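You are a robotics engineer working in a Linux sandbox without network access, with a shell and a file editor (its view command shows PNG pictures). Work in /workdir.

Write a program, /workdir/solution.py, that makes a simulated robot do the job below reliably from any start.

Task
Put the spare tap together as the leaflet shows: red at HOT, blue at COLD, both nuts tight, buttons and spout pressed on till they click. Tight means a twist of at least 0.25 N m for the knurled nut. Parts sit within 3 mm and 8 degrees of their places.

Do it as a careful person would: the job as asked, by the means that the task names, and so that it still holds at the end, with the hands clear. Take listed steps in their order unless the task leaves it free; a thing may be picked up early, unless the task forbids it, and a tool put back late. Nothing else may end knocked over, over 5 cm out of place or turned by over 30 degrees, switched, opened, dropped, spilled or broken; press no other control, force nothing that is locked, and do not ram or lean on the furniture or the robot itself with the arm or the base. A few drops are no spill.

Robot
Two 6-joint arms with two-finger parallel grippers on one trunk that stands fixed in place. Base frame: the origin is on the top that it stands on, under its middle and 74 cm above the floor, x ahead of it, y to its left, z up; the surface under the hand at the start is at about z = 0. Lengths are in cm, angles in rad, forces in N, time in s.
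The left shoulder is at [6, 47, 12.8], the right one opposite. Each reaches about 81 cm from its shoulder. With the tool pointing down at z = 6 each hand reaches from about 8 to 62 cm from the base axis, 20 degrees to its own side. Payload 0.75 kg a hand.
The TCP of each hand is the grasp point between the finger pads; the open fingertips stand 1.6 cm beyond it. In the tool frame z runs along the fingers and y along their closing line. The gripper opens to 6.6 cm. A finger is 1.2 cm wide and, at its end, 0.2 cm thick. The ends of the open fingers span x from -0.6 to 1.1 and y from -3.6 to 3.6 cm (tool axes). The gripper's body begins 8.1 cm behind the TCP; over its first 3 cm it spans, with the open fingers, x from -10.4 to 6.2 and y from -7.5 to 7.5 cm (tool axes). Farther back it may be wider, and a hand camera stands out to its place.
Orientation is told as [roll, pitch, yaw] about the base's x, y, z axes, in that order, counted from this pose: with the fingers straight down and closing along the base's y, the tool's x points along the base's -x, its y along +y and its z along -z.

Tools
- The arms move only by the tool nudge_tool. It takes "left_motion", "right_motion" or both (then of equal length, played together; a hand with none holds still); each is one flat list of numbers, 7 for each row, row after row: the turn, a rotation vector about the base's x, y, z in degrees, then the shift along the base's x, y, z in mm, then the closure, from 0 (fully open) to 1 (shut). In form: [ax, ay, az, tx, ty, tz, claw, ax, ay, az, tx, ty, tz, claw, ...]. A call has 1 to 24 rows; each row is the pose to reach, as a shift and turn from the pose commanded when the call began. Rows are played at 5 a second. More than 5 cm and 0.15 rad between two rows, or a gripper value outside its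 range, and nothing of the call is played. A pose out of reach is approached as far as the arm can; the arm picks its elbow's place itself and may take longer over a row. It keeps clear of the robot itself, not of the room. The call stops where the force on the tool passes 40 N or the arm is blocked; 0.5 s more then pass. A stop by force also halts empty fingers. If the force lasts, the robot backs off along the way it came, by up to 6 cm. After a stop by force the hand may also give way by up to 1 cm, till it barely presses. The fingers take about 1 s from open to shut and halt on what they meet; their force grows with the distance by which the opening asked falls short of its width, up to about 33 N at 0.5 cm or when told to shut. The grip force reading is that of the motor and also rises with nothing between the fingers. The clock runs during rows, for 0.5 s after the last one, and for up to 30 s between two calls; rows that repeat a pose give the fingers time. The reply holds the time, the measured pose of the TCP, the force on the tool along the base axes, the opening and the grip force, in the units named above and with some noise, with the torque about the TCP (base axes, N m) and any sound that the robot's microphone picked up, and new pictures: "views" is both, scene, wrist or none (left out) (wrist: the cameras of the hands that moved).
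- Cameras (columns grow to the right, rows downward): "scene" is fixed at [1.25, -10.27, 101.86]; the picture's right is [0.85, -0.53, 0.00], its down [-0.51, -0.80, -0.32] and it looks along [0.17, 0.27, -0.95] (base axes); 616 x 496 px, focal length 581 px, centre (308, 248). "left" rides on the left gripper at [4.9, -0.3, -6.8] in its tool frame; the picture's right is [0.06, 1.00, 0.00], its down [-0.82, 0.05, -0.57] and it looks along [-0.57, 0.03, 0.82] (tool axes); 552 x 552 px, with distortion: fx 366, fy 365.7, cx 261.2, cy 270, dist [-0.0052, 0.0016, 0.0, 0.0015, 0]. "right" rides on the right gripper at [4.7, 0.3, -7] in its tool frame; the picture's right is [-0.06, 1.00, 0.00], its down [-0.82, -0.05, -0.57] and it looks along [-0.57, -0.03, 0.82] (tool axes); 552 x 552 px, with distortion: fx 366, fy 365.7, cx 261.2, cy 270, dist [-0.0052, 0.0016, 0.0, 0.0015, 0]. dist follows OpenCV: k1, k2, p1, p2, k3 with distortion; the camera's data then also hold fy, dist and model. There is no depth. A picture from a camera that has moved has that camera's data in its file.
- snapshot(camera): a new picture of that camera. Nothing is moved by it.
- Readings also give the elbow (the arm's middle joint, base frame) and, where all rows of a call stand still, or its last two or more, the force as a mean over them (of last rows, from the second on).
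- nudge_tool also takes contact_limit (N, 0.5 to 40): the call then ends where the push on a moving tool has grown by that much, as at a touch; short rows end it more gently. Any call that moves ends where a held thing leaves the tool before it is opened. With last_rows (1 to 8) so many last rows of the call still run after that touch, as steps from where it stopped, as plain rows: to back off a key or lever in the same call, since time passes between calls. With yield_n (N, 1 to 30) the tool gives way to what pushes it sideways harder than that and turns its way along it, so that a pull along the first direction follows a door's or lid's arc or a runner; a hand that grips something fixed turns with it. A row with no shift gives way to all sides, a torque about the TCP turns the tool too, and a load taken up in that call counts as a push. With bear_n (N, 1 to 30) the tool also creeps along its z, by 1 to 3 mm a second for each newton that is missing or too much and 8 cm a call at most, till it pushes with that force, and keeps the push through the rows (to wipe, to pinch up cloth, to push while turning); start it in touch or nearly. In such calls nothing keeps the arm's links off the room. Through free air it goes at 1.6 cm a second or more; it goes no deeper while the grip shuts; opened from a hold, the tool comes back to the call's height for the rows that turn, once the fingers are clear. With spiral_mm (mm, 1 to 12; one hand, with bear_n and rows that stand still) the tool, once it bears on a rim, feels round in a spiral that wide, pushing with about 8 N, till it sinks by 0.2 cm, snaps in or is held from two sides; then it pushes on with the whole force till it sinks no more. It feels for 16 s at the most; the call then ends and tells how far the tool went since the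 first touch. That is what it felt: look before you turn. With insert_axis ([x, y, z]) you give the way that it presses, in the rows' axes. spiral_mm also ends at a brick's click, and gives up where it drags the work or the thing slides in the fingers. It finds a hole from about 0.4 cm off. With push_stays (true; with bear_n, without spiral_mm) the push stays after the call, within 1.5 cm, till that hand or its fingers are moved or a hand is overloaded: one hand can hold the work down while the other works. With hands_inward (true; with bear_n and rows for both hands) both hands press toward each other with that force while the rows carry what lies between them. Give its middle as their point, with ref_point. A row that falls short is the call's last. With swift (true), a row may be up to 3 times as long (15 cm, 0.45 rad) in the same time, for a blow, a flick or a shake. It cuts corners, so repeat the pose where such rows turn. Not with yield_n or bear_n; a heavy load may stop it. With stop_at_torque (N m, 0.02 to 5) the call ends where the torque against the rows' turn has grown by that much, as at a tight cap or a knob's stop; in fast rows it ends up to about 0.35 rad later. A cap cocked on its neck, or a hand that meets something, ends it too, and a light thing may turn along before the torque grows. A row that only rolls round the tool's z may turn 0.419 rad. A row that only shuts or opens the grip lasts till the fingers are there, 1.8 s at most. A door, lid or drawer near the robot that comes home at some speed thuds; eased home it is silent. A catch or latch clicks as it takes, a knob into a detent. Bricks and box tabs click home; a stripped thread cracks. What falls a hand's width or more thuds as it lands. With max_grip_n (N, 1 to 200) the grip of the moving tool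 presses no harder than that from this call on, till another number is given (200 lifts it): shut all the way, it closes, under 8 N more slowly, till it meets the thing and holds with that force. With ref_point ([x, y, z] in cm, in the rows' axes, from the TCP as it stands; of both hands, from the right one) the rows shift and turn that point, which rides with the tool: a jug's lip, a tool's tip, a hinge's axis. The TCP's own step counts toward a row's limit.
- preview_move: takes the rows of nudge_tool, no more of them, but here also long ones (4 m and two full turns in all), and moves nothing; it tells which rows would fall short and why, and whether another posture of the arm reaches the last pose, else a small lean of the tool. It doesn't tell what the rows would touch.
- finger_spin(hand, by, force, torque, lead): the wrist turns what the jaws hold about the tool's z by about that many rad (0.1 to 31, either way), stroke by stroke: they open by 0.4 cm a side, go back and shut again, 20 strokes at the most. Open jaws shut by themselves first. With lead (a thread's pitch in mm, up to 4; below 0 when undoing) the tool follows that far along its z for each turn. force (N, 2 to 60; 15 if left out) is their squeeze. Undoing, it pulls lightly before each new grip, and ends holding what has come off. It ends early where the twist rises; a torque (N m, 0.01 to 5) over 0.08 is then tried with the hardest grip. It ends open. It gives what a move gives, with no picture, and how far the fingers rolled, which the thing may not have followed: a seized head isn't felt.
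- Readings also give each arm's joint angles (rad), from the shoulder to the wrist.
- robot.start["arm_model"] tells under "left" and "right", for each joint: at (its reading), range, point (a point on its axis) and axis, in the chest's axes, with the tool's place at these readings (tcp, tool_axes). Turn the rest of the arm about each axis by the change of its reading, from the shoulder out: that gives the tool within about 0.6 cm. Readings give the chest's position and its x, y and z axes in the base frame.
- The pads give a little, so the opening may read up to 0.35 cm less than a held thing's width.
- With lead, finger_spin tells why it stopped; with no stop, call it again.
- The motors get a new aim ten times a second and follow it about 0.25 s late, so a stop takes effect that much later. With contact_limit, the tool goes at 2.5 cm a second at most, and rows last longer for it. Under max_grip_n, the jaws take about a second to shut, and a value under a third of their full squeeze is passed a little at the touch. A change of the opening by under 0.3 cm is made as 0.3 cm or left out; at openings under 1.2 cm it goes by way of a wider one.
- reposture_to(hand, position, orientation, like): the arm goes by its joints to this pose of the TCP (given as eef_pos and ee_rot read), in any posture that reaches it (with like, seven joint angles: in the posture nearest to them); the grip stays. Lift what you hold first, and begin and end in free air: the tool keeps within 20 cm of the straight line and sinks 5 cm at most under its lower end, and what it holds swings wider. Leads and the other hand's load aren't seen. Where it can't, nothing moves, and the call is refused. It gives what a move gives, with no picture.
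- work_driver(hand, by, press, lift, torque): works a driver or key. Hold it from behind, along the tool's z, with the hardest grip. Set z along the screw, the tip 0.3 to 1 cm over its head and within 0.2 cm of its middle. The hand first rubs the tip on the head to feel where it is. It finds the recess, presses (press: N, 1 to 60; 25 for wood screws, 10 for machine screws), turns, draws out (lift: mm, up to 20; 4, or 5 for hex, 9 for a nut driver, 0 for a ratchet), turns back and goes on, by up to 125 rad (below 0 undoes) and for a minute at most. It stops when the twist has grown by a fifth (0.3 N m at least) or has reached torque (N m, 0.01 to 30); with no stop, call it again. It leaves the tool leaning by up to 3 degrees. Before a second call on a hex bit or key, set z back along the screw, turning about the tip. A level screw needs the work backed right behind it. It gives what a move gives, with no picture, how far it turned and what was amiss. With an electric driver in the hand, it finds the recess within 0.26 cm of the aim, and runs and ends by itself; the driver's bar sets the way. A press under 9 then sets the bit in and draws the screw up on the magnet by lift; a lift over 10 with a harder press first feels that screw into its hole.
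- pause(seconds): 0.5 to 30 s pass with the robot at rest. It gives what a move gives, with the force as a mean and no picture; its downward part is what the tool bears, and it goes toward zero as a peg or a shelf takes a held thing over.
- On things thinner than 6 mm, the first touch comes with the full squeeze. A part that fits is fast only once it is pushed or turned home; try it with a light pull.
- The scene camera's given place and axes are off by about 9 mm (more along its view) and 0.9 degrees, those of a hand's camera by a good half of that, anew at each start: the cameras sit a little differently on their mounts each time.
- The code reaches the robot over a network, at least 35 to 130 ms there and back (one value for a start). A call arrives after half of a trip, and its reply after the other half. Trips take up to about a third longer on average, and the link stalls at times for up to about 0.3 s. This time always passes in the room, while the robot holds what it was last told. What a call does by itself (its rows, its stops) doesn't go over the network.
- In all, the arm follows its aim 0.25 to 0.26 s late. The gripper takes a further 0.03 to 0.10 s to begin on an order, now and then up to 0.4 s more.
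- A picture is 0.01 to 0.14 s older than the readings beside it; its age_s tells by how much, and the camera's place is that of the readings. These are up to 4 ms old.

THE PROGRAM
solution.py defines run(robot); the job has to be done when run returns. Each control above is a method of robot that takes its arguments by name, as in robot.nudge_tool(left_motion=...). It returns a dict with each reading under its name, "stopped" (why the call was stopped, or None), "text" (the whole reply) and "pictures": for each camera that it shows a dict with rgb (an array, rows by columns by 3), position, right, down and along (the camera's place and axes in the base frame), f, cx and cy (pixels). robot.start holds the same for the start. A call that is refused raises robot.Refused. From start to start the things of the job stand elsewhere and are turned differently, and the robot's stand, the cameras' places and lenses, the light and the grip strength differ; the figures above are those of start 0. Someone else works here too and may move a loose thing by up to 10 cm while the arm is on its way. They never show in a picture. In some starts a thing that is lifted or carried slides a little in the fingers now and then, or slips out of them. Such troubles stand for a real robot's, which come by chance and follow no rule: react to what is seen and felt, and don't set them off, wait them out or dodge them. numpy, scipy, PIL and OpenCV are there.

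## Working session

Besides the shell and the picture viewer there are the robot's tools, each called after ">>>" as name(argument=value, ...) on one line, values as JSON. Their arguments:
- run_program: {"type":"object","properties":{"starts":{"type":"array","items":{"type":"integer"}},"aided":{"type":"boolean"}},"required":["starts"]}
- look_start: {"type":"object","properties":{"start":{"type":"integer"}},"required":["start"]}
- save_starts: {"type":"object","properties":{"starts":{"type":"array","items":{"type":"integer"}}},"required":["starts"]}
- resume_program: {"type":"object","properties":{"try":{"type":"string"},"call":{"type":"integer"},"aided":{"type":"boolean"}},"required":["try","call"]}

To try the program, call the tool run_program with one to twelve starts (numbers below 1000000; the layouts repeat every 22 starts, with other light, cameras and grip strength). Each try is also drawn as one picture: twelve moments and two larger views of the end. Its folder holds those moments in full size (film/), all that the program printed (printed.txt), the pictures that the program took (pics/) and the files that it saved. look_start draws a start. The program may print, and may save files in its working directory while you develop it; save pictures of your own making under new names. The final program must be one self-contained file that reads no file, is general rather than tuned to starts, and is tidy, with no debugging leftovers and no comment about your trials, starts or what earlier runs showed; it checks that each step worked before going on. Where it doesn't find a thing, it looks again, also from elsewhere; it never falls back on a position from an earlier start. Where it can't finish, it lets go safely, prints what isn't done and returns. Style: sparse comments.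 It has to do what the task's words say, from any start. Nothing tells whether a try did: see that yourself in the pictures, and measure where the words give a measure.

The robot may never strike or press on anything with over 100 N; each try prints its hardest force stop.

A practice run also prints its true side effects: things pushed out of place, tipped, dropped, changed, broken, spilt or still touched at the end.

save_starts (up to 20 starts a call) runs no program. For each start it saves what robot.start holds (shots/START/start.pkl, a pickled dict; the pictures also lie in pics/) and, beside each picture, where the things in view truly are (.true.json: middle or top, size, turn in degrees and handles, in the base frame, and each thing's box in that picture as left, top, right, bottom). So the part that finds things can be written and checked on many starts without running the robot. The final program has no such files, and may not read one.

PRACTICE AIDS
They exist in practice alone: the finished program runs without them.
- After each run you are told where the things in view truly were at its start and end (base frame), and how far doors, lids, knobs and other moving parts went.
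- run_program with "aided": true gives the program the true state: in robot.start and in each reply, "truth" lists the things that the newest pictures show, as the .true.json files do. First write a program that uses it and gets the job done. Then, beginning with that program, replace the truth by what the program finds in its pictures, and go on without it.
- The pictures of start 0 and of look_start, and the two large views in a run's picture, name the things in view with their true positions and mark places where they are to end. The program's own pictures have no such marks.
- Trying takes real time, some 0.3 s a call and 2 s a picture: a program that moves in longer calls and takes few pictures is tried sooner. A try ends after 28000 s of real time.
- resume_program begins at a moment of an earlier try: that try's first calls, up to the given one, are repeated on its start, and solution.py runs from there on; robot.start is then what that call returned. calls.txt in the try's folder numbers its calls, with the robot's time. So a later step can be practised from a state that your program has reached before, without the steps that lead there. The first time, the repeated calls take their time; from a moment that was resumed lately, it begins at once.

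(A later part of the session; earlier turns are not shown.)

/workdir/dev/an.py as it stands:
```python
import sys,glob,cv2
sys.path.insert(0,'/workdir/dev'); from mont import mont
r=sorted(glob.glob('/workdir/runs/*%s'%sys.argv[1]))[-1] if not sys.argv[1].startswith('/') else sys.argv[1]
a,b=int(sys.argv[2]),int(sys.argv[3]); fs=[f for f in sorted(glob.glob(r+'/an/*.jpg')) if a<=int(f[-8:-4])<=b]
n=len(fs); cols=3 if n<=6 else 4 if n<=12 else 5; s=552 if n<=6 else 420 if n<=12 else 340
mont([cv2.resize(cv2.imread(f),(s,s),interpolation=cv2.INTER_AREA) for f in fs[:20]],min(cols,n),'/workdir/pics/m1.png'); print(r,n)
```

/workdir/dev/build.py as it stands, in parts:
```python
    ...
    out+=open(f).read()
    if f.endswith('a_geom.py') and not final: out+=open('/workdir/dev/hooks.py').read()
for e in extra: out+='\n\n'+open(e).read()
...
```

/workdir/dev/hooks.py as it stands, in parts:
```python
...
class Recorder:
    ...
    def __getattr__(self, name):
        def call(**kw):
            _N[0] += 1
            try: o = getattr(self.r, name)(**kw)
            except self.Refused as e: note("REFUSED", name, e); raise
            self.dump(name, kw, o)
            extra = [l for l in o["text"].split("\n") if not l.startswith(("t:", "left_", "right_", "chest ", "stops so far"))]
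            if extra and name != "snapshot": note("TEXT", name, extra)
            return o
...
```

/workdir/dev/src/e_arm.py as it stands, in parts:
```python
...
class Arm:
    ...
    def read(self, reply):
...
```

```bash
cd /workdir && grep -v '^~' runs/013_start4/log.txt | cut -c1-330
```

```text
 2 TEXT nudge_tool ["right joints allow a turn about the tool's z of: [3.142, -2.793]"]
 4 TEXT nudge_tool ["left joints allow a turn about the tool's z of: [3.491, -2.443]"]
 5 TEXT nudge_tool ["left joints allow a turn about the tool's z of: [3.491, -2.443]"]
 5 left mount [-0.14 -0.13  0.13  0.    0.   -0.  ] 0.9760905273517884
 5 fixture deck [36.38 -1.11] 2.499999999999963 q 0.88 n 173 vague 0.01
 6 TEXT nudge_tool ["left joints allow a turn about the tool's z of: [4.014, -1.92]"]
 7 TEXT nudge_tool ["left joints allow a turn about the tool's z of: [4.014, -1.92]"]
 7 fixture leaflet [59.65  0.05] -2.4999999999998916 q 0.46 n 61 vague 0.04
 8 TEXT nudge_tool ["left joints allow a turn about the tool's z of: [4.189, -1.745]"]
 9 TEXT nudge_tool ["left joints allow a turn about the tool's z of: [4.189, -1.745]"]
 9   no fit leaflet vis 0.75 bare 0.00 q 0.40 n 47 d 45
 10 TEXT nudge_tool ["left joints allow a turn about the tool's z of: [2.443, -3.665]"]
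 11 TEXT nudge_tool ["left joints allow a turn about the tool's z of: [2.443, -3.665]"]
 12 TEXT nudge_tool ["left joints allow a turn about the tool's z of: [4.712, -1.396]"]
 13 TEXT nudge_tool ["left joints allow a turn about the tool's z of: [4.712, -1.396]"]
 14 TEXT nudge_tool ["left joints allow a turn about the tool's z of: [2.443, -3.665]"]
 15 TEXT nudge_tool ["left joints allow a turn about the tool's z of: [2.443, -3.665]"]
 16 TEXT nudge_tool ["left joints allow a turn about the tool's z of: [2.793, -3.142]"]
 17 TEXT nudge_tool ["right joints allow a turn about the tool's z of: [1.92, -4.189]"]
 18 TEXT nudge_tool ["right joints allow a turn about the tool's z of: [1.92, -4.189]"]
 18 right mount [ 0.03  0.19 -0.15  0.   -0.01 -0.  ] 0.9724069890238057
 18   no fit leaflet vis 0.75 bare 0.00 q 0.29 n 33 d 45
 19 TEXT nudge_tool ["right joints allow a turn about the tool's z of: [3.665, -2.443]"]
 20 TEXT nudge_tool ["right joints allow a turn about the tool's z of: [3.665, -2.443]"]
 21 TEXT nudge_tool ["right joints allow a turn about the tool's z of: [1.396, -4.538]"]
 22 TEXT nudge_tool ["right joints allow a turn about the tool's z of: [1.396, -4.538]"]
 23 TEXT nudge_tool ["right joints allow a turn about the tool's z of: [1.745, -4.189]"]
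 24 TEXT nudge_tool ["right joints allow a turn about the tool's z of: [1.745, -4.189]"]
 24   no fit leaflet vis 0.62 bare 0.00 q 0.23 n 31 d 44
 25 TEXT nudge_tool ["right joints allow a turn about the tool's z of: [5.411, -0.524]"]
 26 TEXT nudge_tool ["right joints allow a turn about the tool's z of: [5.585, -0.349]"]
 27 TEXT nudge_tool ["right joints allow a turn about the tool's z of: [5.585, -0.349]"]
 27 new spout stand [ 37.86 -26.94   1.65] yaw 90 tilt 0 q 0.86
 27 new spout [ 29.28 -28.93   2.31] yaw 149 tilt 88 q 0.74
 27 new flange [ 11.68 -17.95   0.65] yaw 80 tilt 0 q 0.83
 27 new nut [11.4  -3.38  0.8 ] yaw -0 tilt 0 q 0.87
 27 new nut [ 20.58 -13.28   0.8 ] yaw 0 tilt 0 q 0.86
 27 new blue cartridge [19.54 -7.02  3.1 ] yaw 56 tilt 0 q 0.81
 28 TEXT nudge_tool ["right joints allow a turn about the tool's z of: [2.967, -2.967]"]
 29 TEXT nudge_tool ["right joints allow a turn about the tool's z of: [2.967, -2.967]"]
 29 new cover [42.25 -2.95  1.65] yaw 0 tilt 0 q 0.96
 29 new red cartridge [27.45  3.51  3.1 ] yaw 111 tilt 0 q 0.86
 30 TEXT nudge_tool ["right joints allow a turn about the tool's z of: [3.142, -2.793]"]
 31 TEXT nudge_tool ["left joints allow a turn about the tool's z of: [2.967, -2.967]"]
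 32 TEXT nudge_tool ["left joints allow a turn about the tool's z of: [2.967, -2.967]"]
 32 new cover [42.   21.58  1.65] yaw 12 tilt 0 q 0.88
 33 TEXT nudge_tool ["left joints allow a turn about the tool's z of: [2.793, -3.142]"]
 34 TEXT nudge_tool ["left joints allow a turn about the tool's z of: [2.793, -3.142]"]
 34 new handle [29.37 29.81  1.05] yaw 12 tilt 0 q 0.97
 34 new cartridge stand [21.33  7.15  0.7 ] yaw 90 tilt 0 q 0.84
 34 new red button [15.8  21.35  0.58] yaw 0 tilt 0 q 0.84
 34 new blue button [21.36 17.43  0.58] yaw -0 tilt 0 q 0.79
 35 TEXT nudge_tool ["left joints allow a turn about the tool's z of: [0.0, -5.934]"]
 36 TEXT nudge_tool ["left joints allow a turn about the tool's z of: [0.0, -5.934]"]
 37 TEXT nudge_tool ["left joints allow a turn about the tool's z of: [2.618, -3.316]"]
 38 TEXT nudge_tool ["left joints allow a turn about the tool's z of: [2.793, -3.142]"]
 39 TEXT nudge_tool ["right joints allow a turn about the tool's z of: [2.793, -3.142]"]
 40 TEXT nudge_tool ["right joints allow a turn about the tool's z of: [2.793, -3.142]"]
 41 TEXT nudge_tool ["right joints allow a turn about the tool's z of: [4.887, -1.047]"]
 42 TEXT nudge_tool ["right joints allow a turn about the tool's z of: [5.061, -0.873]"]
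 43 TEXT nudge_tool ["right joints allow a turn about the tool's z of: [5.061, -0.873]"]
 44 TEXT nudge_tool ["right joints allow a turn about the tool's z of: [3.316, -2.618]"]
 45 TEXT nudge_tool ["right joints allow a turn about the tool's z of: [3.142, -2.793]"]
 46 TEXT nudge_tool ["left joints allow a turn about the tool's z of: [2.967, -2.967]"]
 47 TEXT nudge_tool ["left joints allow a turn about the tool's z of: [2.967, -2.967]"]
 47 new handle [ 7.81 24.38  1.05] yaw 30 tilt 0 q 0.72
 47 plan red cartridge [27.47  3.45  3.11] 41 32 cost 0.2 ('left', 0, array([34.77, 10.18,  4.48]), True)
 48 TEXT nudge_tool ["left joints allow a turn about the tool's z of: [2.967, -2.967]"]
 49 TEXT nudge_tool ["left joints allow a turn about the tool's z of: [2.967, -2.967]"]
 50 TEXT nudge_tool ["left joints allow a turn about the tool's z of: [2.967, -2.967]"]
 51 TEXT nudge_tool ["left joints allow a turn about the tool's z of: [2.967, -2.967]"]
 52 TEXT nudge_tool ["left joints allow a turn about the tool's z of: [2.967, -2.967]"]
 53 TEXT nudge_tool ["left joints allow a turn about the tool's z of: [2.967, -2.967]"]
 53 pick red cartridge left [ 0.42  0.07 -0.   -0.27  0.16 -0.08] [ 0.2 -1.1  1.6]
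 54 TEXT nudge_tool ["left joints allow a turn about the tool's z of: [2.967, -2.967]"]
 54 gap 0.69 26.5
 55 TEXT nudge_tool ["left joints allow a turn about the tool's z of: [2.967, -2.967]"]
 56 TEXT nudge_tool ["left joints allow a turn about the tool's z of: [2.967, -2.967]"]
 57 TEXT nudge_tool ["left joints allow a turn about the tool's z of: [2.269, -3.665]"]
 58 TEXT nudge_tool ["left joints allow a turn about the tool's z of: [2.269, -3.665]"]
 58 held True [-1.21 -0.04  0.59  0.01 -0.14  0.65] 0.69
 59 TEXT nudge_tool ["left joints allow a turn about the tool's z of: [2.269, -3.665]"]
 60 TEXT nudge_tool ["left joints allow a turn about the tool's z of: [2.269, -3.665]"]
 61 TEXT nudge_tool ["left joints allow a turn about the tool's z of: [2.269, -3.665]"]
 61 held True [-1.14 -0.09  1.06 -0.03  0.16  0.8 ] 0.69
 62 TEXT nudge_tool ["left joints allow a turn about the tool's z of: [2.269, -3.665]"]
 63 TEXT nudge_tool ["left joints allow a turn about the tool's z of: [2.269, -3.665]"]
 64 TEXT nudge_tool ["left joints allow a turn about the tool's z of: [2.269, -3.665]"]
 64 entry red cartridge [ 0.25 -0.11 20.31  0.04 -0.17  0.07]
 65 TEXT nudge_tool ["left joints allow a turn about the tool's z of: [2.269, -3.665]"]
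 66 TEXT nudge_tool ["left joints allow a turn about the tool's z of: [2.269, -3.665]"]
 67 TEXT nudge_tool ["left joints allow a turn about the tool's z of: [2.269, -3.665]"]
 68 TEXT nudge_tool ["left joints allow a turn about the tool's z of: [2.269, -3.665]"]
 69 TEXT nudge_tool ["left joints allow a turn about the tool's z of: [2.269, -3.665]"]
 70 TEXT nudge_tool ["left joints allow a turn about the tool's z of: [2.269, -3.665]"]
 71 TEXT nudge_tool ["left joints allow a turn about the tool's z of: [2.269, -3.665]"]
 72 TEXT nudge_tool ["left joints allow a turn about the tool's z of: [2.269, -3.665]"]
 72 lowered red cartridge left -0.04 [ 0.18  0.29 -0.44  0.09 -0.28  0.08] [ 1.5 -2.1 11.3]
 73 TEXT nudge_tool ["left joints allow a turn about the tool's z of: [2.269, -3.665]"]
 73 held True [-1.01 -0.22  1.2  -0.21  0.16  0.73] 0.69
 74 TEXT nudge_tool ["left joints allow a turn about the tool's z of: [2.269, -3.665]"]
 75 TEXT nudge_tool ["left joints allow a turn about the tool's z of: [2.269, -3.665]"]
 76 TEXT nudge_tool ["left joints allow a turn about the tool's z of: [2.269, -3.665]"]
 77 TEXT nudge_tool ["left joints allow a turn about the tool's z of: [2.269, -3.665]"]
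 78 TEXT nudge_tool ["left joints allow a turn about the tool's z of: [2.269, -3.665]"]
 78   no fit red cartridge vis 1.00 bare 0.00 q 0.42 n 7 d 18
 78 placed red cartridge False [-0.    0.   -0.45  0.   -0.    0.  ]
 78 plan blue cartridge [19.46 -7.05  3.11] 38 32 cost 0.1 ('right', 0, array([34.93, -9.82,  4.49]), True)
 79 TEXT nudge_tool ["left joints allow a turn about the tool's z of: [2.793, -3.142]"]
 80 TEXT nudge_tool ["right joints allow a turn about the tool's z of: [2.793, -3.316]"]
 81 TEXT nudge_tool ["right joints allow a turn about the tool's z of: [2.793, -3.316]"]
 82 TEXT nudge_tool ["right joints allow a turn about the tool's z of: [2.793, -3.142]"]
 83 TEXT nudge_tool ["right joints allow a turn about the tool's z of: [2.793, -3.142]"]
 84 TEXT nudge_tool ["right joints allow a turn about the tool's z of: [2.793, -3.316]"]
 85 TEXT nudge_tool ["right joints allow a turn about the tool's z of: [2.793, -3.142]"]
 86 TEXT nudge_tool ["right joints allow a turn about the tool's z of: [2.793, -3.142]"]
 86 pick blue cartridge right [ 0.03  0.15  0.69  0.01 -0.26 -0.26] [-0.1  1.3  1.6]
 87 TEXT nudge_tool ["right joints allow a turn about the tool's z of: [2.793, -3.142]"]
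 87 gap 0.69 26.9
 88 TEXT nudge_tool ["right joints allow a turn about the tool's z of: [2.793, -3.142]"]
 89 TEXT nudge_tool ["right joints allow a turn about the tool's z of: [2.793, -3.142]"]
 90 TEXT nudge_tool ["right joints allow a turn about the tool's z of: [3.665, -2.269]"]
 91 TEXT nudge_tool ["right joints allow a turn about the tool's z of: [3.665, -2.269]"]
 91 held True [ 0.22 -0.22  0.66 -0.21  0.11 -0.53] 0.69
 92 TEXT nudge_tool ["right joints allow a turn about the tool's z of: [3.665, -2.269]"]
 93 TEXT nudge_tool ["right joints allow a turn about the tool's z of: [3.665, -2.269]"]
 94 TEXT nudge_tool ["right joints allow a turn about the tool's z of: [3.665, -2.269]"]
 94 held True [ 0.07 -0.22  0.61 -0.21  0.25 -0.81] 0.69
 95 TEXT nudge_tool ["right joints allow a turn about the tool's z of: [3.665, -2.269]"]
 96 TEXT nudge_tool ["right joints allow a turn about the tool's z of: [3.665, -2.269]"]
 96 entry blue cartridge [ 0.04  0.26 19.81  0.07  0.35 -0.12]
 97 TEXT nudge_tool ["right joints allow a turn about the tool's z of: [3.665, -2.269]"]
 98 TEXT nudge_tool ["right joints allow a turn about the tool's z of: [3.665, -2.269]"]
 99 TEXT nudge_tool ["right joints allow a turn about the tool's z of: [3.665, -2.269]"]
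 100 TEXT nudge_tool ["right joints allow a turn about the tool's z of: [3.665, -2.269]"]
 101 TEXT nudge_tool ["right joints allow a turn about the tool's z of: [3.665, -2.269]"]
 102 TEXT nudge_tool ["right joints allow a turn about the tool's z of: [3.665, -2.269]"]
 102 lowered blue cartridge left 0.00 [ 0.76 -0.41  0.01 -0.12  0.07  0.23] [ 0.3  0.6 12.5]
 103 TEXT nudge_tool ["right joints allow a turn about the tool's z of: [3.665, -2.269]"]
 103 held True [ 0.14 -0.14  0.77 -0.09  0.08 -0.88] 0.69
 104 TEXT nudge_tool ["right joints allow a turn about the tool's z of: [3.665, -2.269]"]
 105 TEXT nudge_tool ["right joints allow a turn about the tool's z of: [3.665, -2.269]"]
 106 TEXT nudge_tool ["right joints allow a turn about the tool's z of: [3.665, -2.269]"]
 107 TEXT nudge_tool ["right joints allow a turn about the tool's z of: [3.665, -2.269]"]
 108 TEXT nudge_tool ["right joints allow a turn about the tool's z of: [3.665, -2.269]"]
 108 placed blue cartridge True [ 0.52 -0.18  1.99  0.04 -0.36 -0.03]
 108 plan nut [11.16 -3.29  0.8 ] 29 108 cost 1.1 ('left', 0, array([34.79, 10.2 ,  4.98]), True)
 109 TEXT nudge_tool ["right joints allow a turn about the tool's z of: [3.142, -2.793]"]
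 110 TEXT nudge_tool ["left joints allow a turn about the tool's z of: [4.887, -1.222]"]
 111 TEXT nudge_tool ["left joints allow a turn about the tool's z of: [4.887, -1.222]"]
 112 TEXT nudge_tool ["left joints allow a turn about the tool's z of: [3.491, -1.222]"]
 113 TEXT nudge_tool ["left joints allow a turn about the tool's z of: [3.491, -1.222]"]
 114 TEXT nudge_tool ["left joints allow a turn about the tool's z of: [3.491, -1.222]"]
 115 TEXT nudge_tool ["left joints allow a turn about the tool's z of: [3.491, -1.222]"]
 116 TEXT nudge_tool ["left joints allow a turn about the tool's z of: [3.491, -1.222]"]
 117 TEXT nudge_tool ["left joints allow a turn about the tool's z of: [3.316, -1.222]"]
 118 TEXT nudge_tool ["left joints allow a turn about the tool's z of: [3.491, -1.222]"]
 119 TEXT nudge_tool ["left joints allow a turn about the tool's z of: [3.491, -1.222]"]
 119 pick nut left [-0.32 -0.3   0.59 -0.15  0.16 -0.09] [0.1 2.5 0.9]
 120 TEXT nudge_tool ["left joints allow a turn about the tool's z of: [3.491, -1.222]"]
 120 gap 3.94 27.1
 121 TEXT nudge_tool ["left joints allow a turn about the tool's z of: [4.887, -1.222]"]
 122 TEXT nudge_tool ["left joints allow a turn about the tool's z of: [4.887, -1.222]"]
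 122 left route 22 16 margin -0.42 [34.77 13.82 15.72]
 123 TEXT nudge_tool ["left joints allow a turn about the tool's z of: [2.269, -3.665]"]
 124 TEXT nudge_tool ["left joints allow a turn about the tool's z of: [2.269, -3.665]"]
 124 held True [ 0.69  0.48  1.54 -0.85 -0.36 -0.16] 3.94
 125 TEXT nudge_tool ["left joints allow a turn about the tool's z of: [2.443, -3.665]"]
 126 TEXT nudge_tool ["left joints allow a turn about the tool's z of: [2.443, -3.665]"]
 127 TEXT nudge_tool ["left joints allow a turn about the tool's z of: [2.443, -3.665]"]
 127 held True [ 0.51  0.35  1.79 -0.93 -0.44 -0.19] 3.94
 128 TEXT nudge_tool ["left joints allow a turn about the tool's z of: [2.443, -3.665]"]
 129 TEXT nudge_tool ["left joints allow a turn about the tool's z of: [2.443, -3.665]"]
 130 TEXT nudge_tool ["left joints allow a turn about the tool's z of: [2.443, -3.665]"]
 131 TEXT nudge_tool ["left joints allow a turn about the tool's z of: [2.443, -3.665]"]
 132 TEXT nudge_tool ["left joints allow a turn about the tool's z of: [2.443, -3.665]"]
 132 entry nut [-0.13 -0.22 61.02  0.   -0.4  -0.03]
 133 TEXT nudge_tool ["left joints allow a turn about the tool's z of: [2.443, -3.665]"]
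 134 TEXT nudge_tool ["left joints allow a turn about the tool's z of: [2.443, -3.665]"]
 135 TEXT nudge_tool ["left joints allow a turn about the tool's z of: [2.443, -3.665]"]
 136 TEXT nudge_tool ["left joints allow a turn about the tool's z of: [2.443, -3.665]"]
 137 TEXT nudge_tool ["left joints allow a turn about the tool's z of: [2.443, -3.665]"]
 138 TEXT nudge_tool ["left joints allow a turn about the tool's z of: [2.443, -3.665]"]
< truncated lines 184-405 >
... a turn about the tool's z of: [2.269, -3.665]"]
 317 TEXT nudge_tool ["left joints allow a turn about the tool's z of: [2.269, -3.665]"]
 318 TEXT nudge_tool ["left joints allow a turn about the tool's z of: [2.269, -3.665]"]
 319 TEXT nudge_tool ["left joints allow a turn about the tool's z of: [2.269, -3.665]"]
 319 pick handle left [-0.13 -0.31 -0.36 -0.    0.07  0.1 ] [0.4 0.7 2.2]
 320 TEXT nudge_tool ["left joints allow a turn about the tool's z of: [2.269, -3.665]"]
 320 gap 4.33 26.4
 321 TEXT nudge_tool ["left joints allow a turn about the tool's z of: [2.269, -3.665]"]
 322 TEXT nudge_tool ["left joints allow a turn about the tool's z of: [2.269, -3.665]"]
 323 TEXT nudge_tool ["left joints allow a turn about the tool's z of: [2.269, -3.665]"]
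 324 TEXT nudge_tool ["left joints allow a turn about the tool's z of: [2.269, -3.665]"]
 324 held True [ 0.09 -0.41  0.45 -1.24 -0.28  0.02] 4.33
 325 TEXT nudge_tool ["left joints allow a turn about the tool's z of: [2.443, -3.665]"]
 326 TEXT nudge_tool ["left joints allow a turn about the tool's z of: [2.443, -3.665]"]
 327 TEXT nudge_tool ["left joints allow a turn about the tool's z of: [2.443, -3.665]"]
 327   saw cover q 0.80 n 31 chi 81 d 16 [ 0.04 -3.63  0.62  0.   -0.04  0.07]
 327 held True [ 0.12 -0.35  0.56 -1.25 -0.38  0.11] 4.33
 328 TEXT nudge_tool ["left joints allow a turn about the tool's z of: [2.443, -3.665]"]
 329 TEXT nudge_tool ["left joints allow a turn about the tool's z of: [2.443, -3.665]"]
 329 entry handle [-0.03  0.2  35.4  -0.58 -0.55 -0.24]
 330 TEXT nudge_tool ["left joints allow a turn about the tool's z of: [2.443, -3.665]"]
 331 TEXT nudge_tool ["left joints allow a turn about the tool's z of: [2.443, -3.665]"]
 332 TEXT nudge_tool ["left joints allow a turn about the tool's z of: [2.443, -3.665]"]
 333 TEXT nudge_tool ["left joints allow a turn about the tool's z of: [2.443, -3.665]"]
 334 TEXT nudge_tool ["left joints allow a turn about the tool's z of: [2.443, -3.665]"]
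 335 TEXT nudge_tool ["left joints allow a turn about the tool's z of: [2.443, -3.665]"]
 336 TEXT nudge_tool ["left joints allow a turn about the tool's z of: [2.443, -3.665]"]
 337 TEXT nudge_tool ["left joints allow a turn about the tool's z of: [2.443, -3.665]"]
 338 TEXT nudge_tool ["left joints allow a turn about the tool's z of: [2.443, -3.665]"]
 339 TEXT nudge_tool ["left joints allow a turn about the tool's z of: [2.443, -3.665]"]
 339 lowered handle left 0.35 [ 0.44  0.75  3.48  0.17 -0.04  0.12] [-0.8  1.7 16.1]
 340 TEXT nudge_tool ["left joints allow a turn about the tool's z of: [2.443, -3.665]"]
 340 held True [ 0.   -0.46  0.61 -1.45 -0.12  0.18] 4.33
 341 TEXT nudge_tool ["left joints allow a turn about the tool's z of: [2.443, -3.665]"]
 342 TEXT nudge_tool ["left joints allow a turn about the tool's z of: [2.443, -3.665]"]
 343 TEXT nudge_tool ["left joints allow a turn about the tool's z of: [2.443, -3.665]"]
 344 TEXT nudge_tool ["left joints allow a turn about the tool's z of: [2.443, -3.665]"]
 345 TEXT nudge_tool ["left joints allow a turn about the tool's z of: [2.443, -3.665]"]
 345 placed handle True [ 0.27  0.37  4.03 -0.2   0.71  0.05]
 345 plan handle [ 7.82 24.31  1.05] 27 36 cost 5.1 ('left', 26, array([34.91, -9.85,  7.55]), True)
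 346 TEXT nudge_tool ["left joints allow a turn about the tool's z of: [3.316, -2.793]"]
 347 TEXT nudge_tool ["left joints allow a turn about the tool's z of: [3.316, -2.793]"]
 348 TEXT nudge_tool ["left joints allow a turn about the tool's z of: [3.316, -2.793]"]
 349 TEXT nudge_tool ["left joints allow a turn about the tool's z of: [3.316, -2.793]"]
 350 TEXT nudge_tool ["left joints allow a turn about the tool's z of: [3.316, -2.793]"]
 351 TEXT nudge_tool ["left joints allow a turn about the tool's z of: [3.316, -2.793]"]
 352 TEXT nudge_tool ["left joints allow a turn about the tool's z of: [3.316, -2.793]"]
 353 TEXT nudge_tool ["left joints allow a turn about the tool's z of: [3.316, -2.793]"]
 353 pick handle left [-0.01  0.09 -0.26  0.11 -0.23 -0.05] [ 0.7 -1.   2.5]
 354 TEXT nudge_tool ["left joints allow a turn about the tool's z of: [3.316, -2.793]"]
 354 gap 4.33 27.1
 355 TEXT nudge_tool ["left joints allow a turn about the tool's z of: [3.316, -2.793]"]
 356 TEXT nudge_tool ["left joints allow a turn about the tool's z of: [3.316, -2.793]"]
 357 TEXT nudge_tool ["left joints allow a turn about the tool's z of: [5.585, -0.349]"]
 358 TEXT nudge_tool ["left joints allow a turn about the tool's z of: [5.585, -0.349]"]
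 358 held True [-0.01 -1.    1.23  0.07  0.03  0.08] 4.33
 359 TEXT nudge_tool ["left joints allow a turn about the tool's z of: [5.585, -0.349]"]
 360 TEXT nudge_tool ["left joints allow a turn about the tool's z of: [5.585, -0.349]"]
 361 TEXT nudge_tool ["left joints allow a turn about the tool's z of: [5.585, -0.349]"]
 361 held True [-0.01 -1.05  1.6  -0.02  0.04  0.08] 4.33
 362 TEXT nudge_tool ["left joints allow a turn about the tool's z of: [5.585, -0.349]"]
 363 TEXT nudge_tool ["left joints allow a turn about the tool's z of: [5.585, -0.349]"]
 364 TEXT nudge_tool ["left joints allow a turn about the tool's z of: [5.585, -0.349]"]
 365 TEXT nudge_tool ["left joints allow a turn about the tool's z of: [5.585, -0.349]"]
 366 TEXT nudge_tool ["left joints allow a turn about the tool's z of: [5.585, -0.349]"]
 367 TEXT nudge_tool ["left joints allow a turn about the tool's z of: [5.585, -0.349]"]
 368 TEXT nudge_tool ["left joints allow a turn about the tool's z of: [5.585, -0.349]"]
 369 TEXT nudge_tool ["left joints allow a turn about the tool's z of: [5.585, -0.349]"]
 369 entry handle [-0.88  1.24 37.6   0.69  0.64  0.28]
 370 TEXT nudge_tool ["left joints allow a turn about the tool's z of: [5.585, -0.349]"]
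 371 TEXT nudge_tool ["left joints allow a turn about the tool's z of: [5.585, -0.349]"]
 372 TEXT nudge_tool ["left joints allow a turn about the tool's z of: [5.585, -0.349]"]
 373 TEXT nudge_tool ["left joints allow a turn about the tool's z of: [5.585, -0.349]"]
 374 TEXT nudge_tool ["left joints allow a turn about the tool's z of: [5.585, -0.349]"]
 375 TEXT nudge_tool ["left joints allow a turn about the tool's z of: [5.585, -0.349]"]
 376 TEXT nudge_tool ["left joints allow a turn about the tool's z of: [5.585, -0.349]"]
 377 TEXT nudge_tool ["left joints allow a turn about the tool's z of: [5.585, -0.349]"]
 378 TEXT nudge_tool ["left joints allow a turn about the tool's z of: [5.585, -0.349]"]
 379 TEXT nudge_tool ["left joints allow a turn about the tool's z of: [5.585, -0.349]"]
 379 lowered handle left 0.26 [ 0.07  1.52  2.63  0.33 -0.12  0.07] [ 1.4 -1.4 14.3]
 380 TEXT nudge_tool ["left joints allow a turn about the tool's z of: [5.585, -0.349]"]
 380   no fit blue cartridge vis 0.57 bare 0.00 q 0.00 n 0 d 10
 380 held True [-0.03 -1.16  1.8  -0.36  0.1   0.08] 4.33
 381 TEXT nudge_tool ["left joints allow a turn about the tool's z of: [5.585, -0.349]"]
 382 TEXT nudge_tool ["left joints allow a turn about the tool's z of: [5.585, -0.349]"]
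 383 TEXT nudge_tool ["left joints allow a turn about the tool's z of: [5.585, -0.349]"]
 384 TEXT nudge_tool ["left joints allow a turn about the tool's z of: [5.585, -0.349]"]
 385 TEXT nudge_tool ["left joints allow a turn about the tool's z of: [5.585, -0.349]"]
 385 placed handle True [-0.24  0.45  4.35 -0.23 -1.22  0.32]
 385 plan red button [15.78 21.25  0.59] 80 0 cost inf None
 385 TROUBLE no grip was found for the red button
 385 plan red button [15.78 21.25  0.59] 80 0 cost inf None
 385 TROUBLE no grip was found for the red button
 385 plan red button [15.78 21.25  0.59] 80 0 cost inf None
 385 TROUBLE no grip was found for the red button
 385 plan blue button [21.34 17.32  0.59] 79 0 cost inf None
 385 TROUBLE no grip was found for the blue button
 385 plan blue button [21.34 17.32  0.59] 79 0 cost inf None
 385 TROUBLE no grip was found for the blue button
 385 plan blue button [21.34 17.32  0.59] 79 0 cost inf None
 385 TROUBLE no grip was found for the blue button
 385 plan flange [ 11.64 -17.96   0.67] 22 56 cost 1.8 ('right', 0, array([34.86,  0.13,  3.98]), True)
 386 TEXT nudge_tool ["left joints allow a turn about the tool's z of: [2.793, -3.142]"]
 387 TEXT nudge_tool ["right joints allow a turn about the tool's z of: [2.967, -2.967]"]
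 388 TEXT nudge_tool ["right joints allow a turn about the tool's z of: [2.967, -2.967]"]
 389 TEXT nudge_tool ["right joints allow a turn about the tool's z of: [2.967, -2.967]"]
 390 TEXT nudge_tool ["right joints allow a turn about the tool's z of: [2.967, -2.967]"]
 391 TEXT nudge_tool ["right joints allow a turn about the tool's z of: [2.967, -2.967]"]
 392 TEXT nudge_tool ["right joints allow a turn about the tool's z of: [2.967, -2.967]"]
 393 TEXT nudge_tool ["right joints allow a turn about the tool's z of: [2.967, -2.967]"]
 394 TEXT nudge_tool ["right joints allow a turn about the tool's z of: [2.967, -2.967]"]
 395 TEXT nudge_tool ["right joints allow a turn about the tool's z of: [2.967, -2.967]"]
 395 pick flange right [ 0.42  0.13 -0.26  0.4   0.05 -0.22] [ 0.5  3.2 -2.8]
 396 TEXT nudge_tool ["right joints allow a turn about the tool's z of: [2.967, -2.967]"]
 396 gap 5.37 26.8
 397 TEXT nudge_tool ["right joints allow a turn about the tool's z of: [2.967, -2.967]"]
 398 TEXT nudge_tool ["right joints allow a turn about the tool's z of: [2.967, -2.967]"]
 399 TEXT nudge_tool ["right joints allow a turn about the tool's z of: [3.491, -2.443]"]
 400 TEXT nudge_tool ["right joints allow a turn about the tool's z of: [3.491, -2.443]"]
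 400 held True [ 0.45 -0.08  0.24 -0.18 -0.08 -0.25] 5.37
 401 TEXT nudge_tool ["right joints allow a turn about the tool's z of: [3.491, -2.443]"]
 402 TEXT nudge_tool ["right joints allow a turn about the tool's z of: [3.491, -2.443]"]
 403 TEXT nudge_tool ["right joints allow a turn about the tool's z of: [3.491, -2.443]"]
 403 held True [ 0.53 -0.04  0.25 -0.06 -0.24 -0.2 ] 5.37
 404 TEXT nudge_tool ["right joints allow a turn about the tool's z of: [3.491, -2.443]"]
 405 TEXT nudge_tool ["right joints allow a turn about the tool's z of: [3.491, -2.443]"]
 406 TEXT nudge_tool ["right joints allow a turn about the tool's z of: [3.491, -2.443]"]
 407 TEXT nudge_tool ["right joints allow a turn about the tool's z of: [3.491, -2.443]"]
 408 TEXT nudge_tool ["right joints allow a turn about the tool's z of: [3.491, -2.443]"]
 409 TEXT nudge_tool ["right joints allow a turn about the tool's z of: [3.491, -2.443]"]
 410 TEXT nudge_tool ["right joints allow a turn about the tool's z of: [3.491, -2.443]"]
 411 TEXT nudge_tool ["right joints allow a turn about the tool's z of: [3.491, -2.443]"]
 411 entry flange [-0.67 -0.23 41.48  0.81  0.46 -0.27]
 412 TEXT nudge_tool ["right joints allow a turn about the tool's z of: [3.491, -2.443]"]
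 413 TEXT nudge_tool ["right joints allow a turn about the tool's z of: [3.491, -2.443]"]
 414 TEXT nudge_tool ["right joints allow a turn about the tool's z of: [3.491, -2.443]"]
 415 TEXT nudge_tool ["right joints allow a turn about the tool's z of: [3.491, -2.443]"]
 416 TEXT nudge_tool ["right joints allow a turn about the tool's z of: [3.491, -2.443]"]
 417 TEXT nudge_tool ["right joints allow a turn about the tool's z of: [3.491, -2.443]"]
 418 TEXT nudge_tool ["right joints allow a turn about the tool's z of: [3.491, -2.443]"]
 419 TEXT nudge_tool ["right joints allow a turn about the tool's z of: [3.491, -2.443]"]
 420 TEXT nudge_tool ["right joints allow a turn about the tool's z of: [3.491, -2.443]"]
 421 TEXT nudge_tool ["right joints allow a turn about the tool's z of: [3.491, -2.443]"]
 422 TEXT nudge_tool ["right joints allow a turn about the tool's z of: [3.491, -2.443]"]
 423 TEXT nudge_tool ["right joints allow a turn about the tool's z of: [3.491, -2.443]"]
 423 lowered flange left 0.19 [-1.01  0.68  1.95  0.21  0.87 -0.09] [3.8 5.9 7.7]
 424 TEXT nudge_tool ["right joints allow a turn about the tool's z of: [3.491, -2.443]"]
 424   saw flange q 0.74 n 77 chi 42 d 9 [ 1.67 -0.03 -1.04 -0.23  3.25 -0.11]
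 424 held True [ 2.16 -0.08 -0.71 -0.28  3.01 -0.31] 5.37
 425 TEXT nudge_tool ["right joints allow a turn about the tool's z of: [3.491, -2.443]"]
 426 TEXT nudge_tool ["right joints allow a turn about the tool's z of: [3.491, -2.443]"]
 427 TEXT nudge_tool ["right joints allow a turn about the tool's z of: [3.491, -2.443]"]
 428 TEXT nudge_tool ["right joints allow a turn about the tool's z of: [3.491, -2.443]"]
 429 TEXT nudge_tool ["right joints allow a turn about the tool's z of: [3.491, -2.443]"]
 429 placed flange True [-0.22  0.23  0.41 -0.88  2.9  -0.46]
 429 plan spout [ 29.16 -28.91   2.12] 2 21 cost 7.8 ('right', 90, array([  7.9 , -13.66,   2.17]), False)
 430 TEXT nudge_tool ["right joints allow a turn about the tool's z of: [3.142, -2.793]"]
 431 TEXT nudge_tool ["right joints allow a turn about the tool's z of: [3.142, -2.793]"]
 431 new spout [ 23.55 -28.58   3.85] yaw -120 tilt 18 q 0.50
 432 TEXT nudge_tool ["right joints allow a turn about the tool's z of: [3.142, -2.793]"]
 433 TEXT nudge_tool ["right joints allow a turn about the tool's z of: [3.142, -2.793]"]
 433   no fit spout vis 0.64 bare 0.13 q 0.42 n 26 d 10
 433 TROUBLE the spout is not where it was
 433 plan spout [ 29.17 -28.91   2.13] 1 21 cost 10.4 ('right', -90, array([ 13.99, -27.81,   2.17]), False)
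 433 right route 22 16 margin -0.74 [ 25.14 -25.91  12.37]
 434 TEXT nudge_tool ["right joints allow a turn about the tool's z of: [1.047, -4.887]"]
 435 TEXT nudge_tool ["right joints allow a turn about the tool's z of: [0.0, -5.934]"]
 436 TEXT nudge_tool ["right joints allow a turn about the tool's z of: [0.0, -5.934]"]
 436   no fit spout vis 1.00 bare 0.38 q 0.19 n 22 d 17
 437 TEXT nudge_tool ["right joints allow a turn about the tool's z of: [0.0, -5.934]"]
 438 TEXT nudge_tool ["right joints allow a turn about the tool's z of: [0.0, -5.934]"]
 438   no fit spout vis 0.94 bare 0.31 q 0.10 n 13 d 12
 438 TROUBLE the spout is not where it was
 438 plan spout [ 29.16 -28.92   2.13] 1 21 cost 10.4 ('right', -90, array([ 13.99, -27.81,   2.17]), False)
 438 right route 22 16 margin -0.70 [ 25.13 -25.92  12.37]
 439 TEXT nudge_tool ["right joints allow a turn about the tool's z of: [0.0, -5.934]"]
 440 TEXT nudge_tool ["right joints allow a turn about the tool's z of: [0.0, -5.934]"]
 440   no fit spout vis 1.00 bare 0.38 q 0.10 n 14 d 17
 441 TEXT nudge_tool ["right joints allow a turn about the tool's z of: [0.0, -5.934]"]
 442 TEXT nudge_tool ["right joints allow a turn about the tool's z of: [0.0, -5.934]"]
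 442   no fit spout vis 0.94 bare 0.30 q 0.09 n 12 d 12
 442 TROUBLE the spout is not where it was
 442 right route 22 16 margin -0.76 [ 23.26 -49.83  25.96]
 443 TEXT nudge_tool ["right joints allow a turn about the tool's z of: [2.793, -3.142]"]
 444 TEXT nudge_tool ["right joints allow a turn about the tool's z of: [3.142, -2.793]"]
 444 cpu 31.662999289
```

View /workdir/runs/013_start4/film.png

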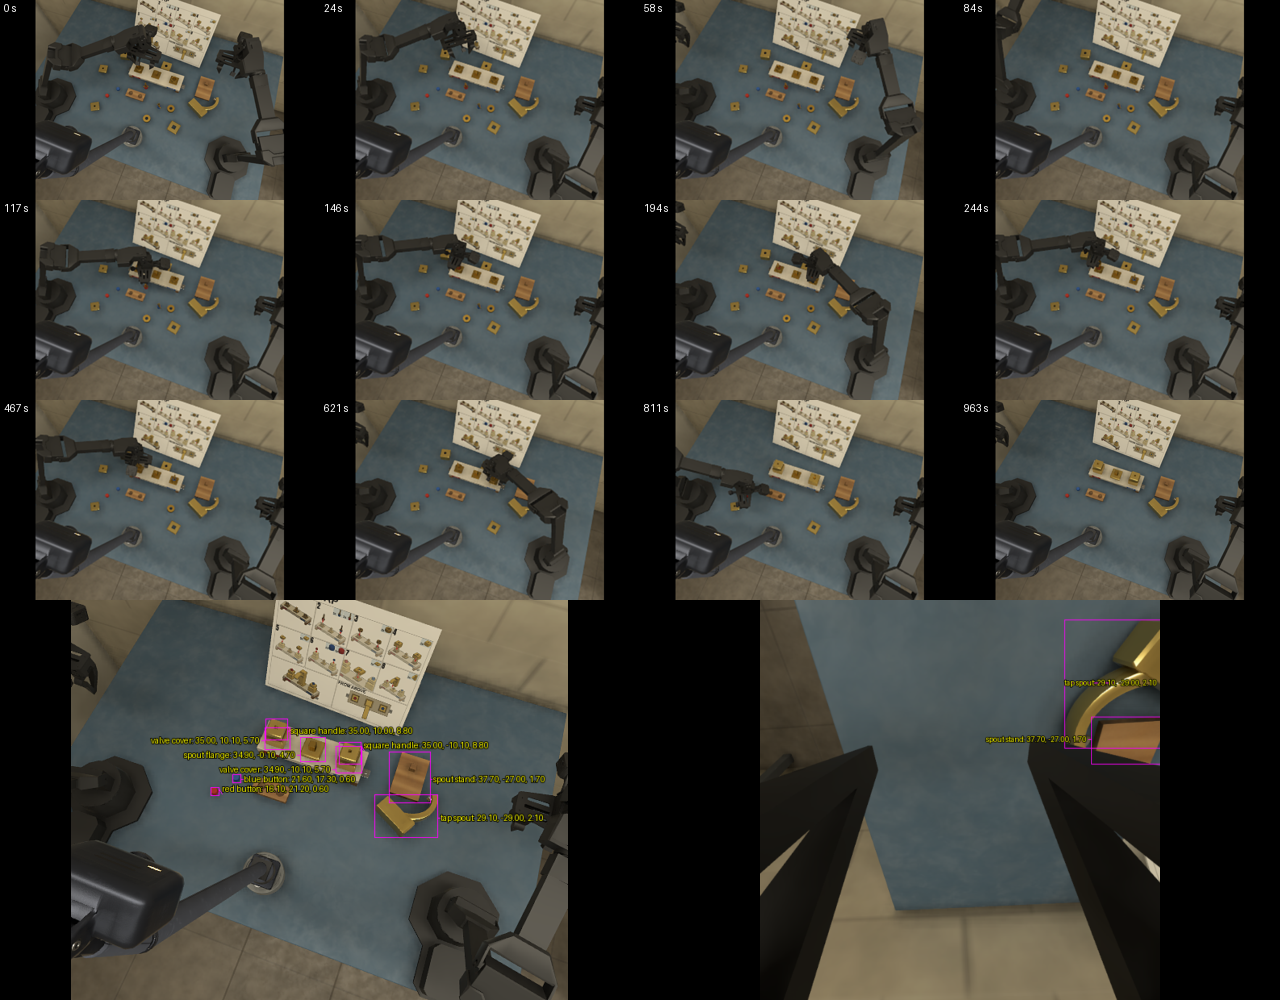

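```bash
cd /workdir && python - <<'E'
import re
s=open('dev/hooks.py').read()
s=s.replace('("t:", "left_", "right_", "chest ", "stops so far")','("t:", "left_", "right_", "chest ", "stops so far", "left joints allow", "right joints allow")')
open('dev/hooks.py','w').write(s)
E
grep -v '^~' runs/013_start4/log.txt | grep -v 'TEXT nudge_tool \["[a-z]* joints allow a turn about the tool.s z of: \[[-0-9., ]*\]"\]$' | awk '$1>=132 && $1<=318' | cut -c1-420; grep '^~' runs/013_start4/log.txt | awk '$2>=132 && $2<=155' | grep lower
```

```text
 132 entry nut [-0.13 -0.22 61.02  0.   -0.4  -0.03]
 146 lowered nut left 0.52 [ 0.53  0.04  5.14 -0.11 -0.38 -0.03] [-0.7 -2.4 12.2]
 147 held True [ 0.1  -0.04  2.26 -0.65 -1.17 -0.38] 3.94
 150 TEXT finger_spin ['fingers rolled: 8.378', 'strokes: 4']
 150 spun [  -0.51   -3.65   -6.65    0.09    2.39 -122.4 ] 6.57 [ 3.58 -4.81 -0.01]
 151 TEXT finger_spin ['fingers rolled: 5.62', 'strokes: 5']
 151 spun [  -0.79    5.54    4.05    0.28    1.6  -108.77] 6.6 [-3.16  3.86 -1.3 ]
 152 TEXT finger_spin ['fingers rolled: 5.829', 'strokes: 5', 'stopped: the twist at the wrist rose to the torque asked for']
 152 spun [ -4.9    6.41   4.46   0.19   2.02 -81.71] 6.6 [-0.1   0.83  0.05]
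 156   no fit red cartridge vis 0.68 bare 0.00 q 0.00 n 0 d 18
 156 placed nut True [-0.61  0.42  4.02 -0.58 -0.53 -0.05]
 156 plan nut [ 20.5  -13.24   0.8 ] 94 108 cost 0.3 ('right', 0, array([34.93, -9.83,  4.99]), True)
 163   no fit nut vis 1.00 bare 1.00 q 0.00 n 0 d 11
 163 remove nut [ 20.5  -13.26   0.8 ]
 163 TROUBLE the nut is not where it was
 166   no fit red cartridge vis 0.54 bare 0.00 q 0.00 n 3 d 41
 166 new nut [14.72 -9.37  0.8 ] yaw -11 tilt 0 q 0.91
 166 plan nut [14.72 -9.37  0.8 ] 105 108 cost 0.2 ('right', 0, array([34.94, -9.85,  4.99]), True)
 177 pick nut right [ 0.03 -0.3   0.6  -0.17  0.09 -0.08] [ 0.  -1.3  1.4]
 178 gap 3.92 27.0
 182 held True [0.04 1.49 1.43 2.78 1.94 0.05] 3.92
 185   no fit nut vis 1.00 bare 0.00 q 0.44 n 32 d 9
 185 held False [0.04 1.49 1.43 2.78 1.94 0.05] 3.92
 192 entry nut [-0.16 -0.16 61.55 -0.33 -0.46 -0.07]
 207 lowered nut left 0.45 [0.09 0.06 4.5  0.29 0.08 0.15] [ 1.8  2.6 14.6]
 208 held True [-0.21  1.01  2.31  3.39  2.2  -0.2 ] 3.93
 211 TEXT finger_spin ['fingers rolled: 6.754', 'strokes: 5', 'stopped: the twist at the wrist rose to the torque asked for']
 211 spun [  -2.36   -0.9   -13.21    0.16   -1.91 -109.61] 6.6 [-1.78 -2.62 -0.13]
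 215   no fit blue cartridge vis 0.68 bare 0.00 q 0.00 n 0 d 16
 215 placed nut True [-0.58  0.16  5.68 -0.26 -1.55 -0.06]
 215 plan cover [42.   21.54  1.64] 26 36 cost 0.2 ('left', 0, array([34.78, 10.13,  3.98]), True)
 223 pick cover left [-0.24  0.13  1.06 -0.06  0.15 -0.04] [ 1.  -1.7  1.9]
 224 gap 5.14 26.9
 228 held True [-0.1  -0.27  2.21  0.49  0.3  -0.16] 5.14
 231 held True [-0.15 -0.19  2.33  0.64  0.41 -0.21] 5.14
 235 entry cover [-0.06  0.11 70.13 -0.73  0.2  -0.26]
 254 lowered cover left 0.02 [-0.26  0.54  0.2  -0.11 -0.12 -0.12] [-2.3 -0.1 18.3]
 255 held True [-0.2  -0.17  2.41  0.48  0.53  0.08] 5.14
 260   no fit red cartridge vis 0.70 bare 0.00 q 0.00 n 0 d 16
 260 placed cover True [-0.19  0.62  0.3  -0.15  0.73  0.2 ]
 260 plan cover [42.22 -2.94  1.65] 8 36 cost 0.7 ('right', 0, array([34.91, -9.86,  3.99]), True)
 272 pick cover right [ 1.23 -1.21 -1.29  0.28 -0.2   0.06] [-2.8 -2.2  0. ]
 273 gap 5.14 26.8
 277 held True [-1.18  0.03 -1.07 -0.11 -0.59  0.02] 5.14
 280 held True [-1.13  0.05 -1.   -0.06 -0.63  0.05] 5.14
 288 entry cover [-0.22 -0.37 70.6   0.41 -0.28  0.13]
 306 lowered cover left 0.05 [ 0.54 -0.46  0.52 -0.19  0.14  0.05] [-1.3  0.8 13.8]
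 307 held True [-1.06  0.08 -0.97  0.01 -0.56  0.05] 5.14
 312   no fit blue cartridge vis 0.71 bare 0.00 q 0.00 n 0 d 17
 312 placed cover True [ 0.34 -0.37  0.45  0.38  0.51 -0.12]
 312 plan handle [29.31 29.69  1.04] 28 36 cost 0.3 ('left', 0, array([34.79, 10.14,  7.55]), True)
~ 133 left lower 0.40 of 6.10 [0.01 0.06 5.3 ] F [ 0.  -0.3  0.7] gap 3.94
~ 134 left lower 0.80 of 6.10 [0.02 0.07 4.99] F [ 1.7 -1.7  1.6] gap 3.94
~ 135 left lower 1.20 of 6.10 [0.03 0.07 4.55] F [ 0.  -1.1  2. ] gap 3.94
~ 136 left lower 1.60 of 6.10 [0.02 0.07 4.17] F [ 0.7 -1.5  2.1] gap 3.94
~ 137 left lower 2.00 of 6.10 [0.05 0.04 3.78] F [ 0.8 -1.3  2. ] gap 3.94
~ 138 left lower 2.40 of 6.10 [0.01 0.12 3.33] F [ 0.7 -1.1  1.7] gap 3.94
~ 139 left lower 2.80 of 6.10 [-0.01  0.1   2.95] F [ 0.6 -1.   2.2] gap 3.94
~ 140 left lower 3.20 of 6.10 [0.02 0.08 2.59] F [ 0.9 -1.5  1.4] gap 3.94
~ 141 left lower 3.60 of 6.10 [0.03 0.08 2.2 ] F [ 1.7 -0.5  1.7] gap 3.94
~ 142 left lower 4.00 of 6.10 [0.06 0.05 1.8 ] F [-0.1 -0.6  2. ] gap 3.94
~ 143 left lower 4.40 of 6.10 [-0.01  0.12  1.34] F [ 1.5 -1.9  2.4] gap 3.94
~ 144 left lower 4.80 of 6.10 [0.02 0.05 1.07] F [ 0.5 -1.7  3.1] gap 3.94
~ 145 left lower 5.20 of 6.10 [-0.01 -0.04  0.53] F [ 0.1 -2.4  6.3] gap 3.94
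~ 146 left lower 5.60 of 6.10 [-0.01 -0.04  0.52] F [-0.7 -2.4 12.2] gap 3.94
```

```bash
cd /workdir && python - <<'E'
import pickle
f=open('runs/013_start4/calls.pkl','rb'); C=[]
while True:
    try: C.append(pickle.load(f))
    except EOFError: break
for i in (146,147,148,149,150,151,152,153,210,211):
    n,k,o=C[i]; h='left' if i<200 else 'right'
    print(i,n,{a:b for a,b in k.items() if 'motion' not in a},o['t'],o[h+'_eef_pos'],o[h+'_ee_rot'],o[h+'_force'],o[h+'_moment'],o[h+'_finger_gap'],o[h+'_joint angles'])
print(C[150][2]['text']); print(list(C[150][2].keys()))
E
python dev/an.py 013_start4 124 215; cat runs/013_start4/printed.txt | tail -5; ls runs/013_start4
```

```text
146 nudge_tool {'views': 'none'} 255.7 [34.85, 9.17, 7.44] [0.045, -0.022, -1.555] [-0.7, -2.4, 12.2] [0.22, 0.31, -0.01] 3.94 [0.929, 0.449, 0.0, 1.457, -0.026, 1.19, -0.618]
147 nudge_tool {'views': 'wrist'} 256.5 [34.85, 9.17, 7.44] [0.045, -0.022, -1.555] [-0.2, -1.8, 13.4] [0.25, 0.32, 0.01] 3.94 [0.929, 0.449, 0.0, 1.457, -0.026, 1.19, -0.618]
148 nudge_tool {'views': 'none'} 257.5 [34.85, 9.17, 7.45] [0.045, -0.022, -1.555] [0.7, -0.3, 2.9] [0.1, 0.15, 0.04] 3.94 [0.929, 0.449, 0.0, 1.457, -0.026, 1.19, -0.616]
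149 nudge_tool {'views': 'none'} 259.1 [34.84, 9.17, 7.45] [0.045, -0.022, -1.555] [1.1, -0.2, -0.1] [0.12, 0.09, 0.02] 5.44 [0.929, 0.449, 0.0, 1.459, -0.026, 1.19, -0.616]
150 finger_spin {'hand': 'left', 'by': 31, 'lead': 1.5, 'torque': 0.35} 319.2 [34.27, 9.86, 6.45] [-0.021, 0.063, 2.576] [3.1, -3.8, -1.6] [-0.01, 0.01, 0.01] 6.57 [0.939, 0.428, 0.0, 1.529, -0.047, 1.134, -2.749]
151 finger_spin {'hand': 'left', 'by': 31, 'lead': 1.5, 'torque': 0.35} 389.1 [35.07, 9.37, 7.52] [-0.003, 0.057, 2.817] [-2.4, 3.1, -1.1] [0.06, 0.03, 0.0] 6.6 [0.929, 0.445, 0.0, 1.461, -0.038, 1.189, -2.524]
152 finger_spin {'hand': 'left', 'by': 31, 'lead': 1.5, 'torque': 0.35} 467.2 [35.32, 9.51, 7.56] [0.016, 0.061, -2.991] [-0.5, 1.8, -0.6] [-0.1, -0.15, -0.03] 6.6 [0.927, 0.449, 0.0, 1.454, -0.051, 1.197, -2.049]
153 nudge_tool {'views': 'none'} 468.9 [35.26, 9.51, 7.55] [0.014, 0.058, -2.99] [-1.3, 1.6, -0.3] [-0.13, -0.1, 0.01] 5.4 [0.927, 0.449, 0.0, 1.454, -0.047, 1.201, -2.049]
210 nudge_tool {'views': 'none'} 548.6 [35.02, -9.72, 7.26] [-0.038, 0.056, 1.576] [0.0, 0.0, 0.3] [-0.06, 0.01, -0.03] 5.43 [0.937, 0.482, 0.0, 1.41, -0.066, 1.272, -0.621]
211 finger_spin {'hand': 'right', 'by': 31, 'lead': 1.5, 'torque': 0.35} 621.2 [35.15, -10.18, 5.67] [-0.025, -0.037, -0.344] [-1.2, -2.5, -0.6] [0.08, 0.01, 0.0] 6.6 [0.918, 0.485, 0.0, 1.457, -0.044, 1.211, 1.279]
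t: 319.2
left_eef_pos: [34.27, 9.86, 6.45]
left_ee_rot: [-0.021, 0.063, 2.576]
left_force: [3.1, -3.8, -1.6]
left_mean force: [3.58, -4.81, -0.01]
left_moment: [-0.01, 0.01, 0.01]
left_finger_gap: 6.57
left_finger_force: 0.0
left_joint angles: [0.939, 0.428, 0.0, 1.529, -0.047, 1.134, -2.749]
left_elbow: [16.5, 32.61, 37.6]
right_eef_pos: [22.52, -49.98, 26.16]
right_ee_rot: [0.003, -0.006, -0.007]
right_force: [-0.8, -0.3, 0.0]
right_mean force: [0.05, -0.17, -0.09]
right_moment: [0.0, 0.01, 0.0]
right_finger_gap: 2.29
right_finger_force: 0.1
right_joint angles: [-0.183, -0.628, 0.0, 2.012, 0.005, 1.752, -0.176]
right_elbow: [-6.59, -44.7, 40.61]
chest position: [-0.0, 0.01, 12.79]
chest axes: [[1.0, 0.0, 0.0], [0.0, 1.0, 0.0], [0.0, 0.0, 1.0]]
fingers rolled: 8.378
strokes: 4
['stopped', 'text', 't', 'left_eef_pos', 'left_ee_rot', 'left_force', 'left_mean force', 'left_moment', 'left_finger_gap', 'left_finger_force', 'left_joint angles', 'left_elbow', 'right_eef_pos', 'right_ee_rot', 'right_force', 'right_mean force', 'right_moment', 'right_finger_gap', 'right_finger_force', 'right_joint angles', 'right_elbow', 'chest position', 'chest axes', 'fingers rolled', 'strokes', 'pictures']
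/workdir/runs/013_start4 13
an
calls.pkl
calls.txt
film
film.png
log.txt
pics
printed.txt
solution.py
```

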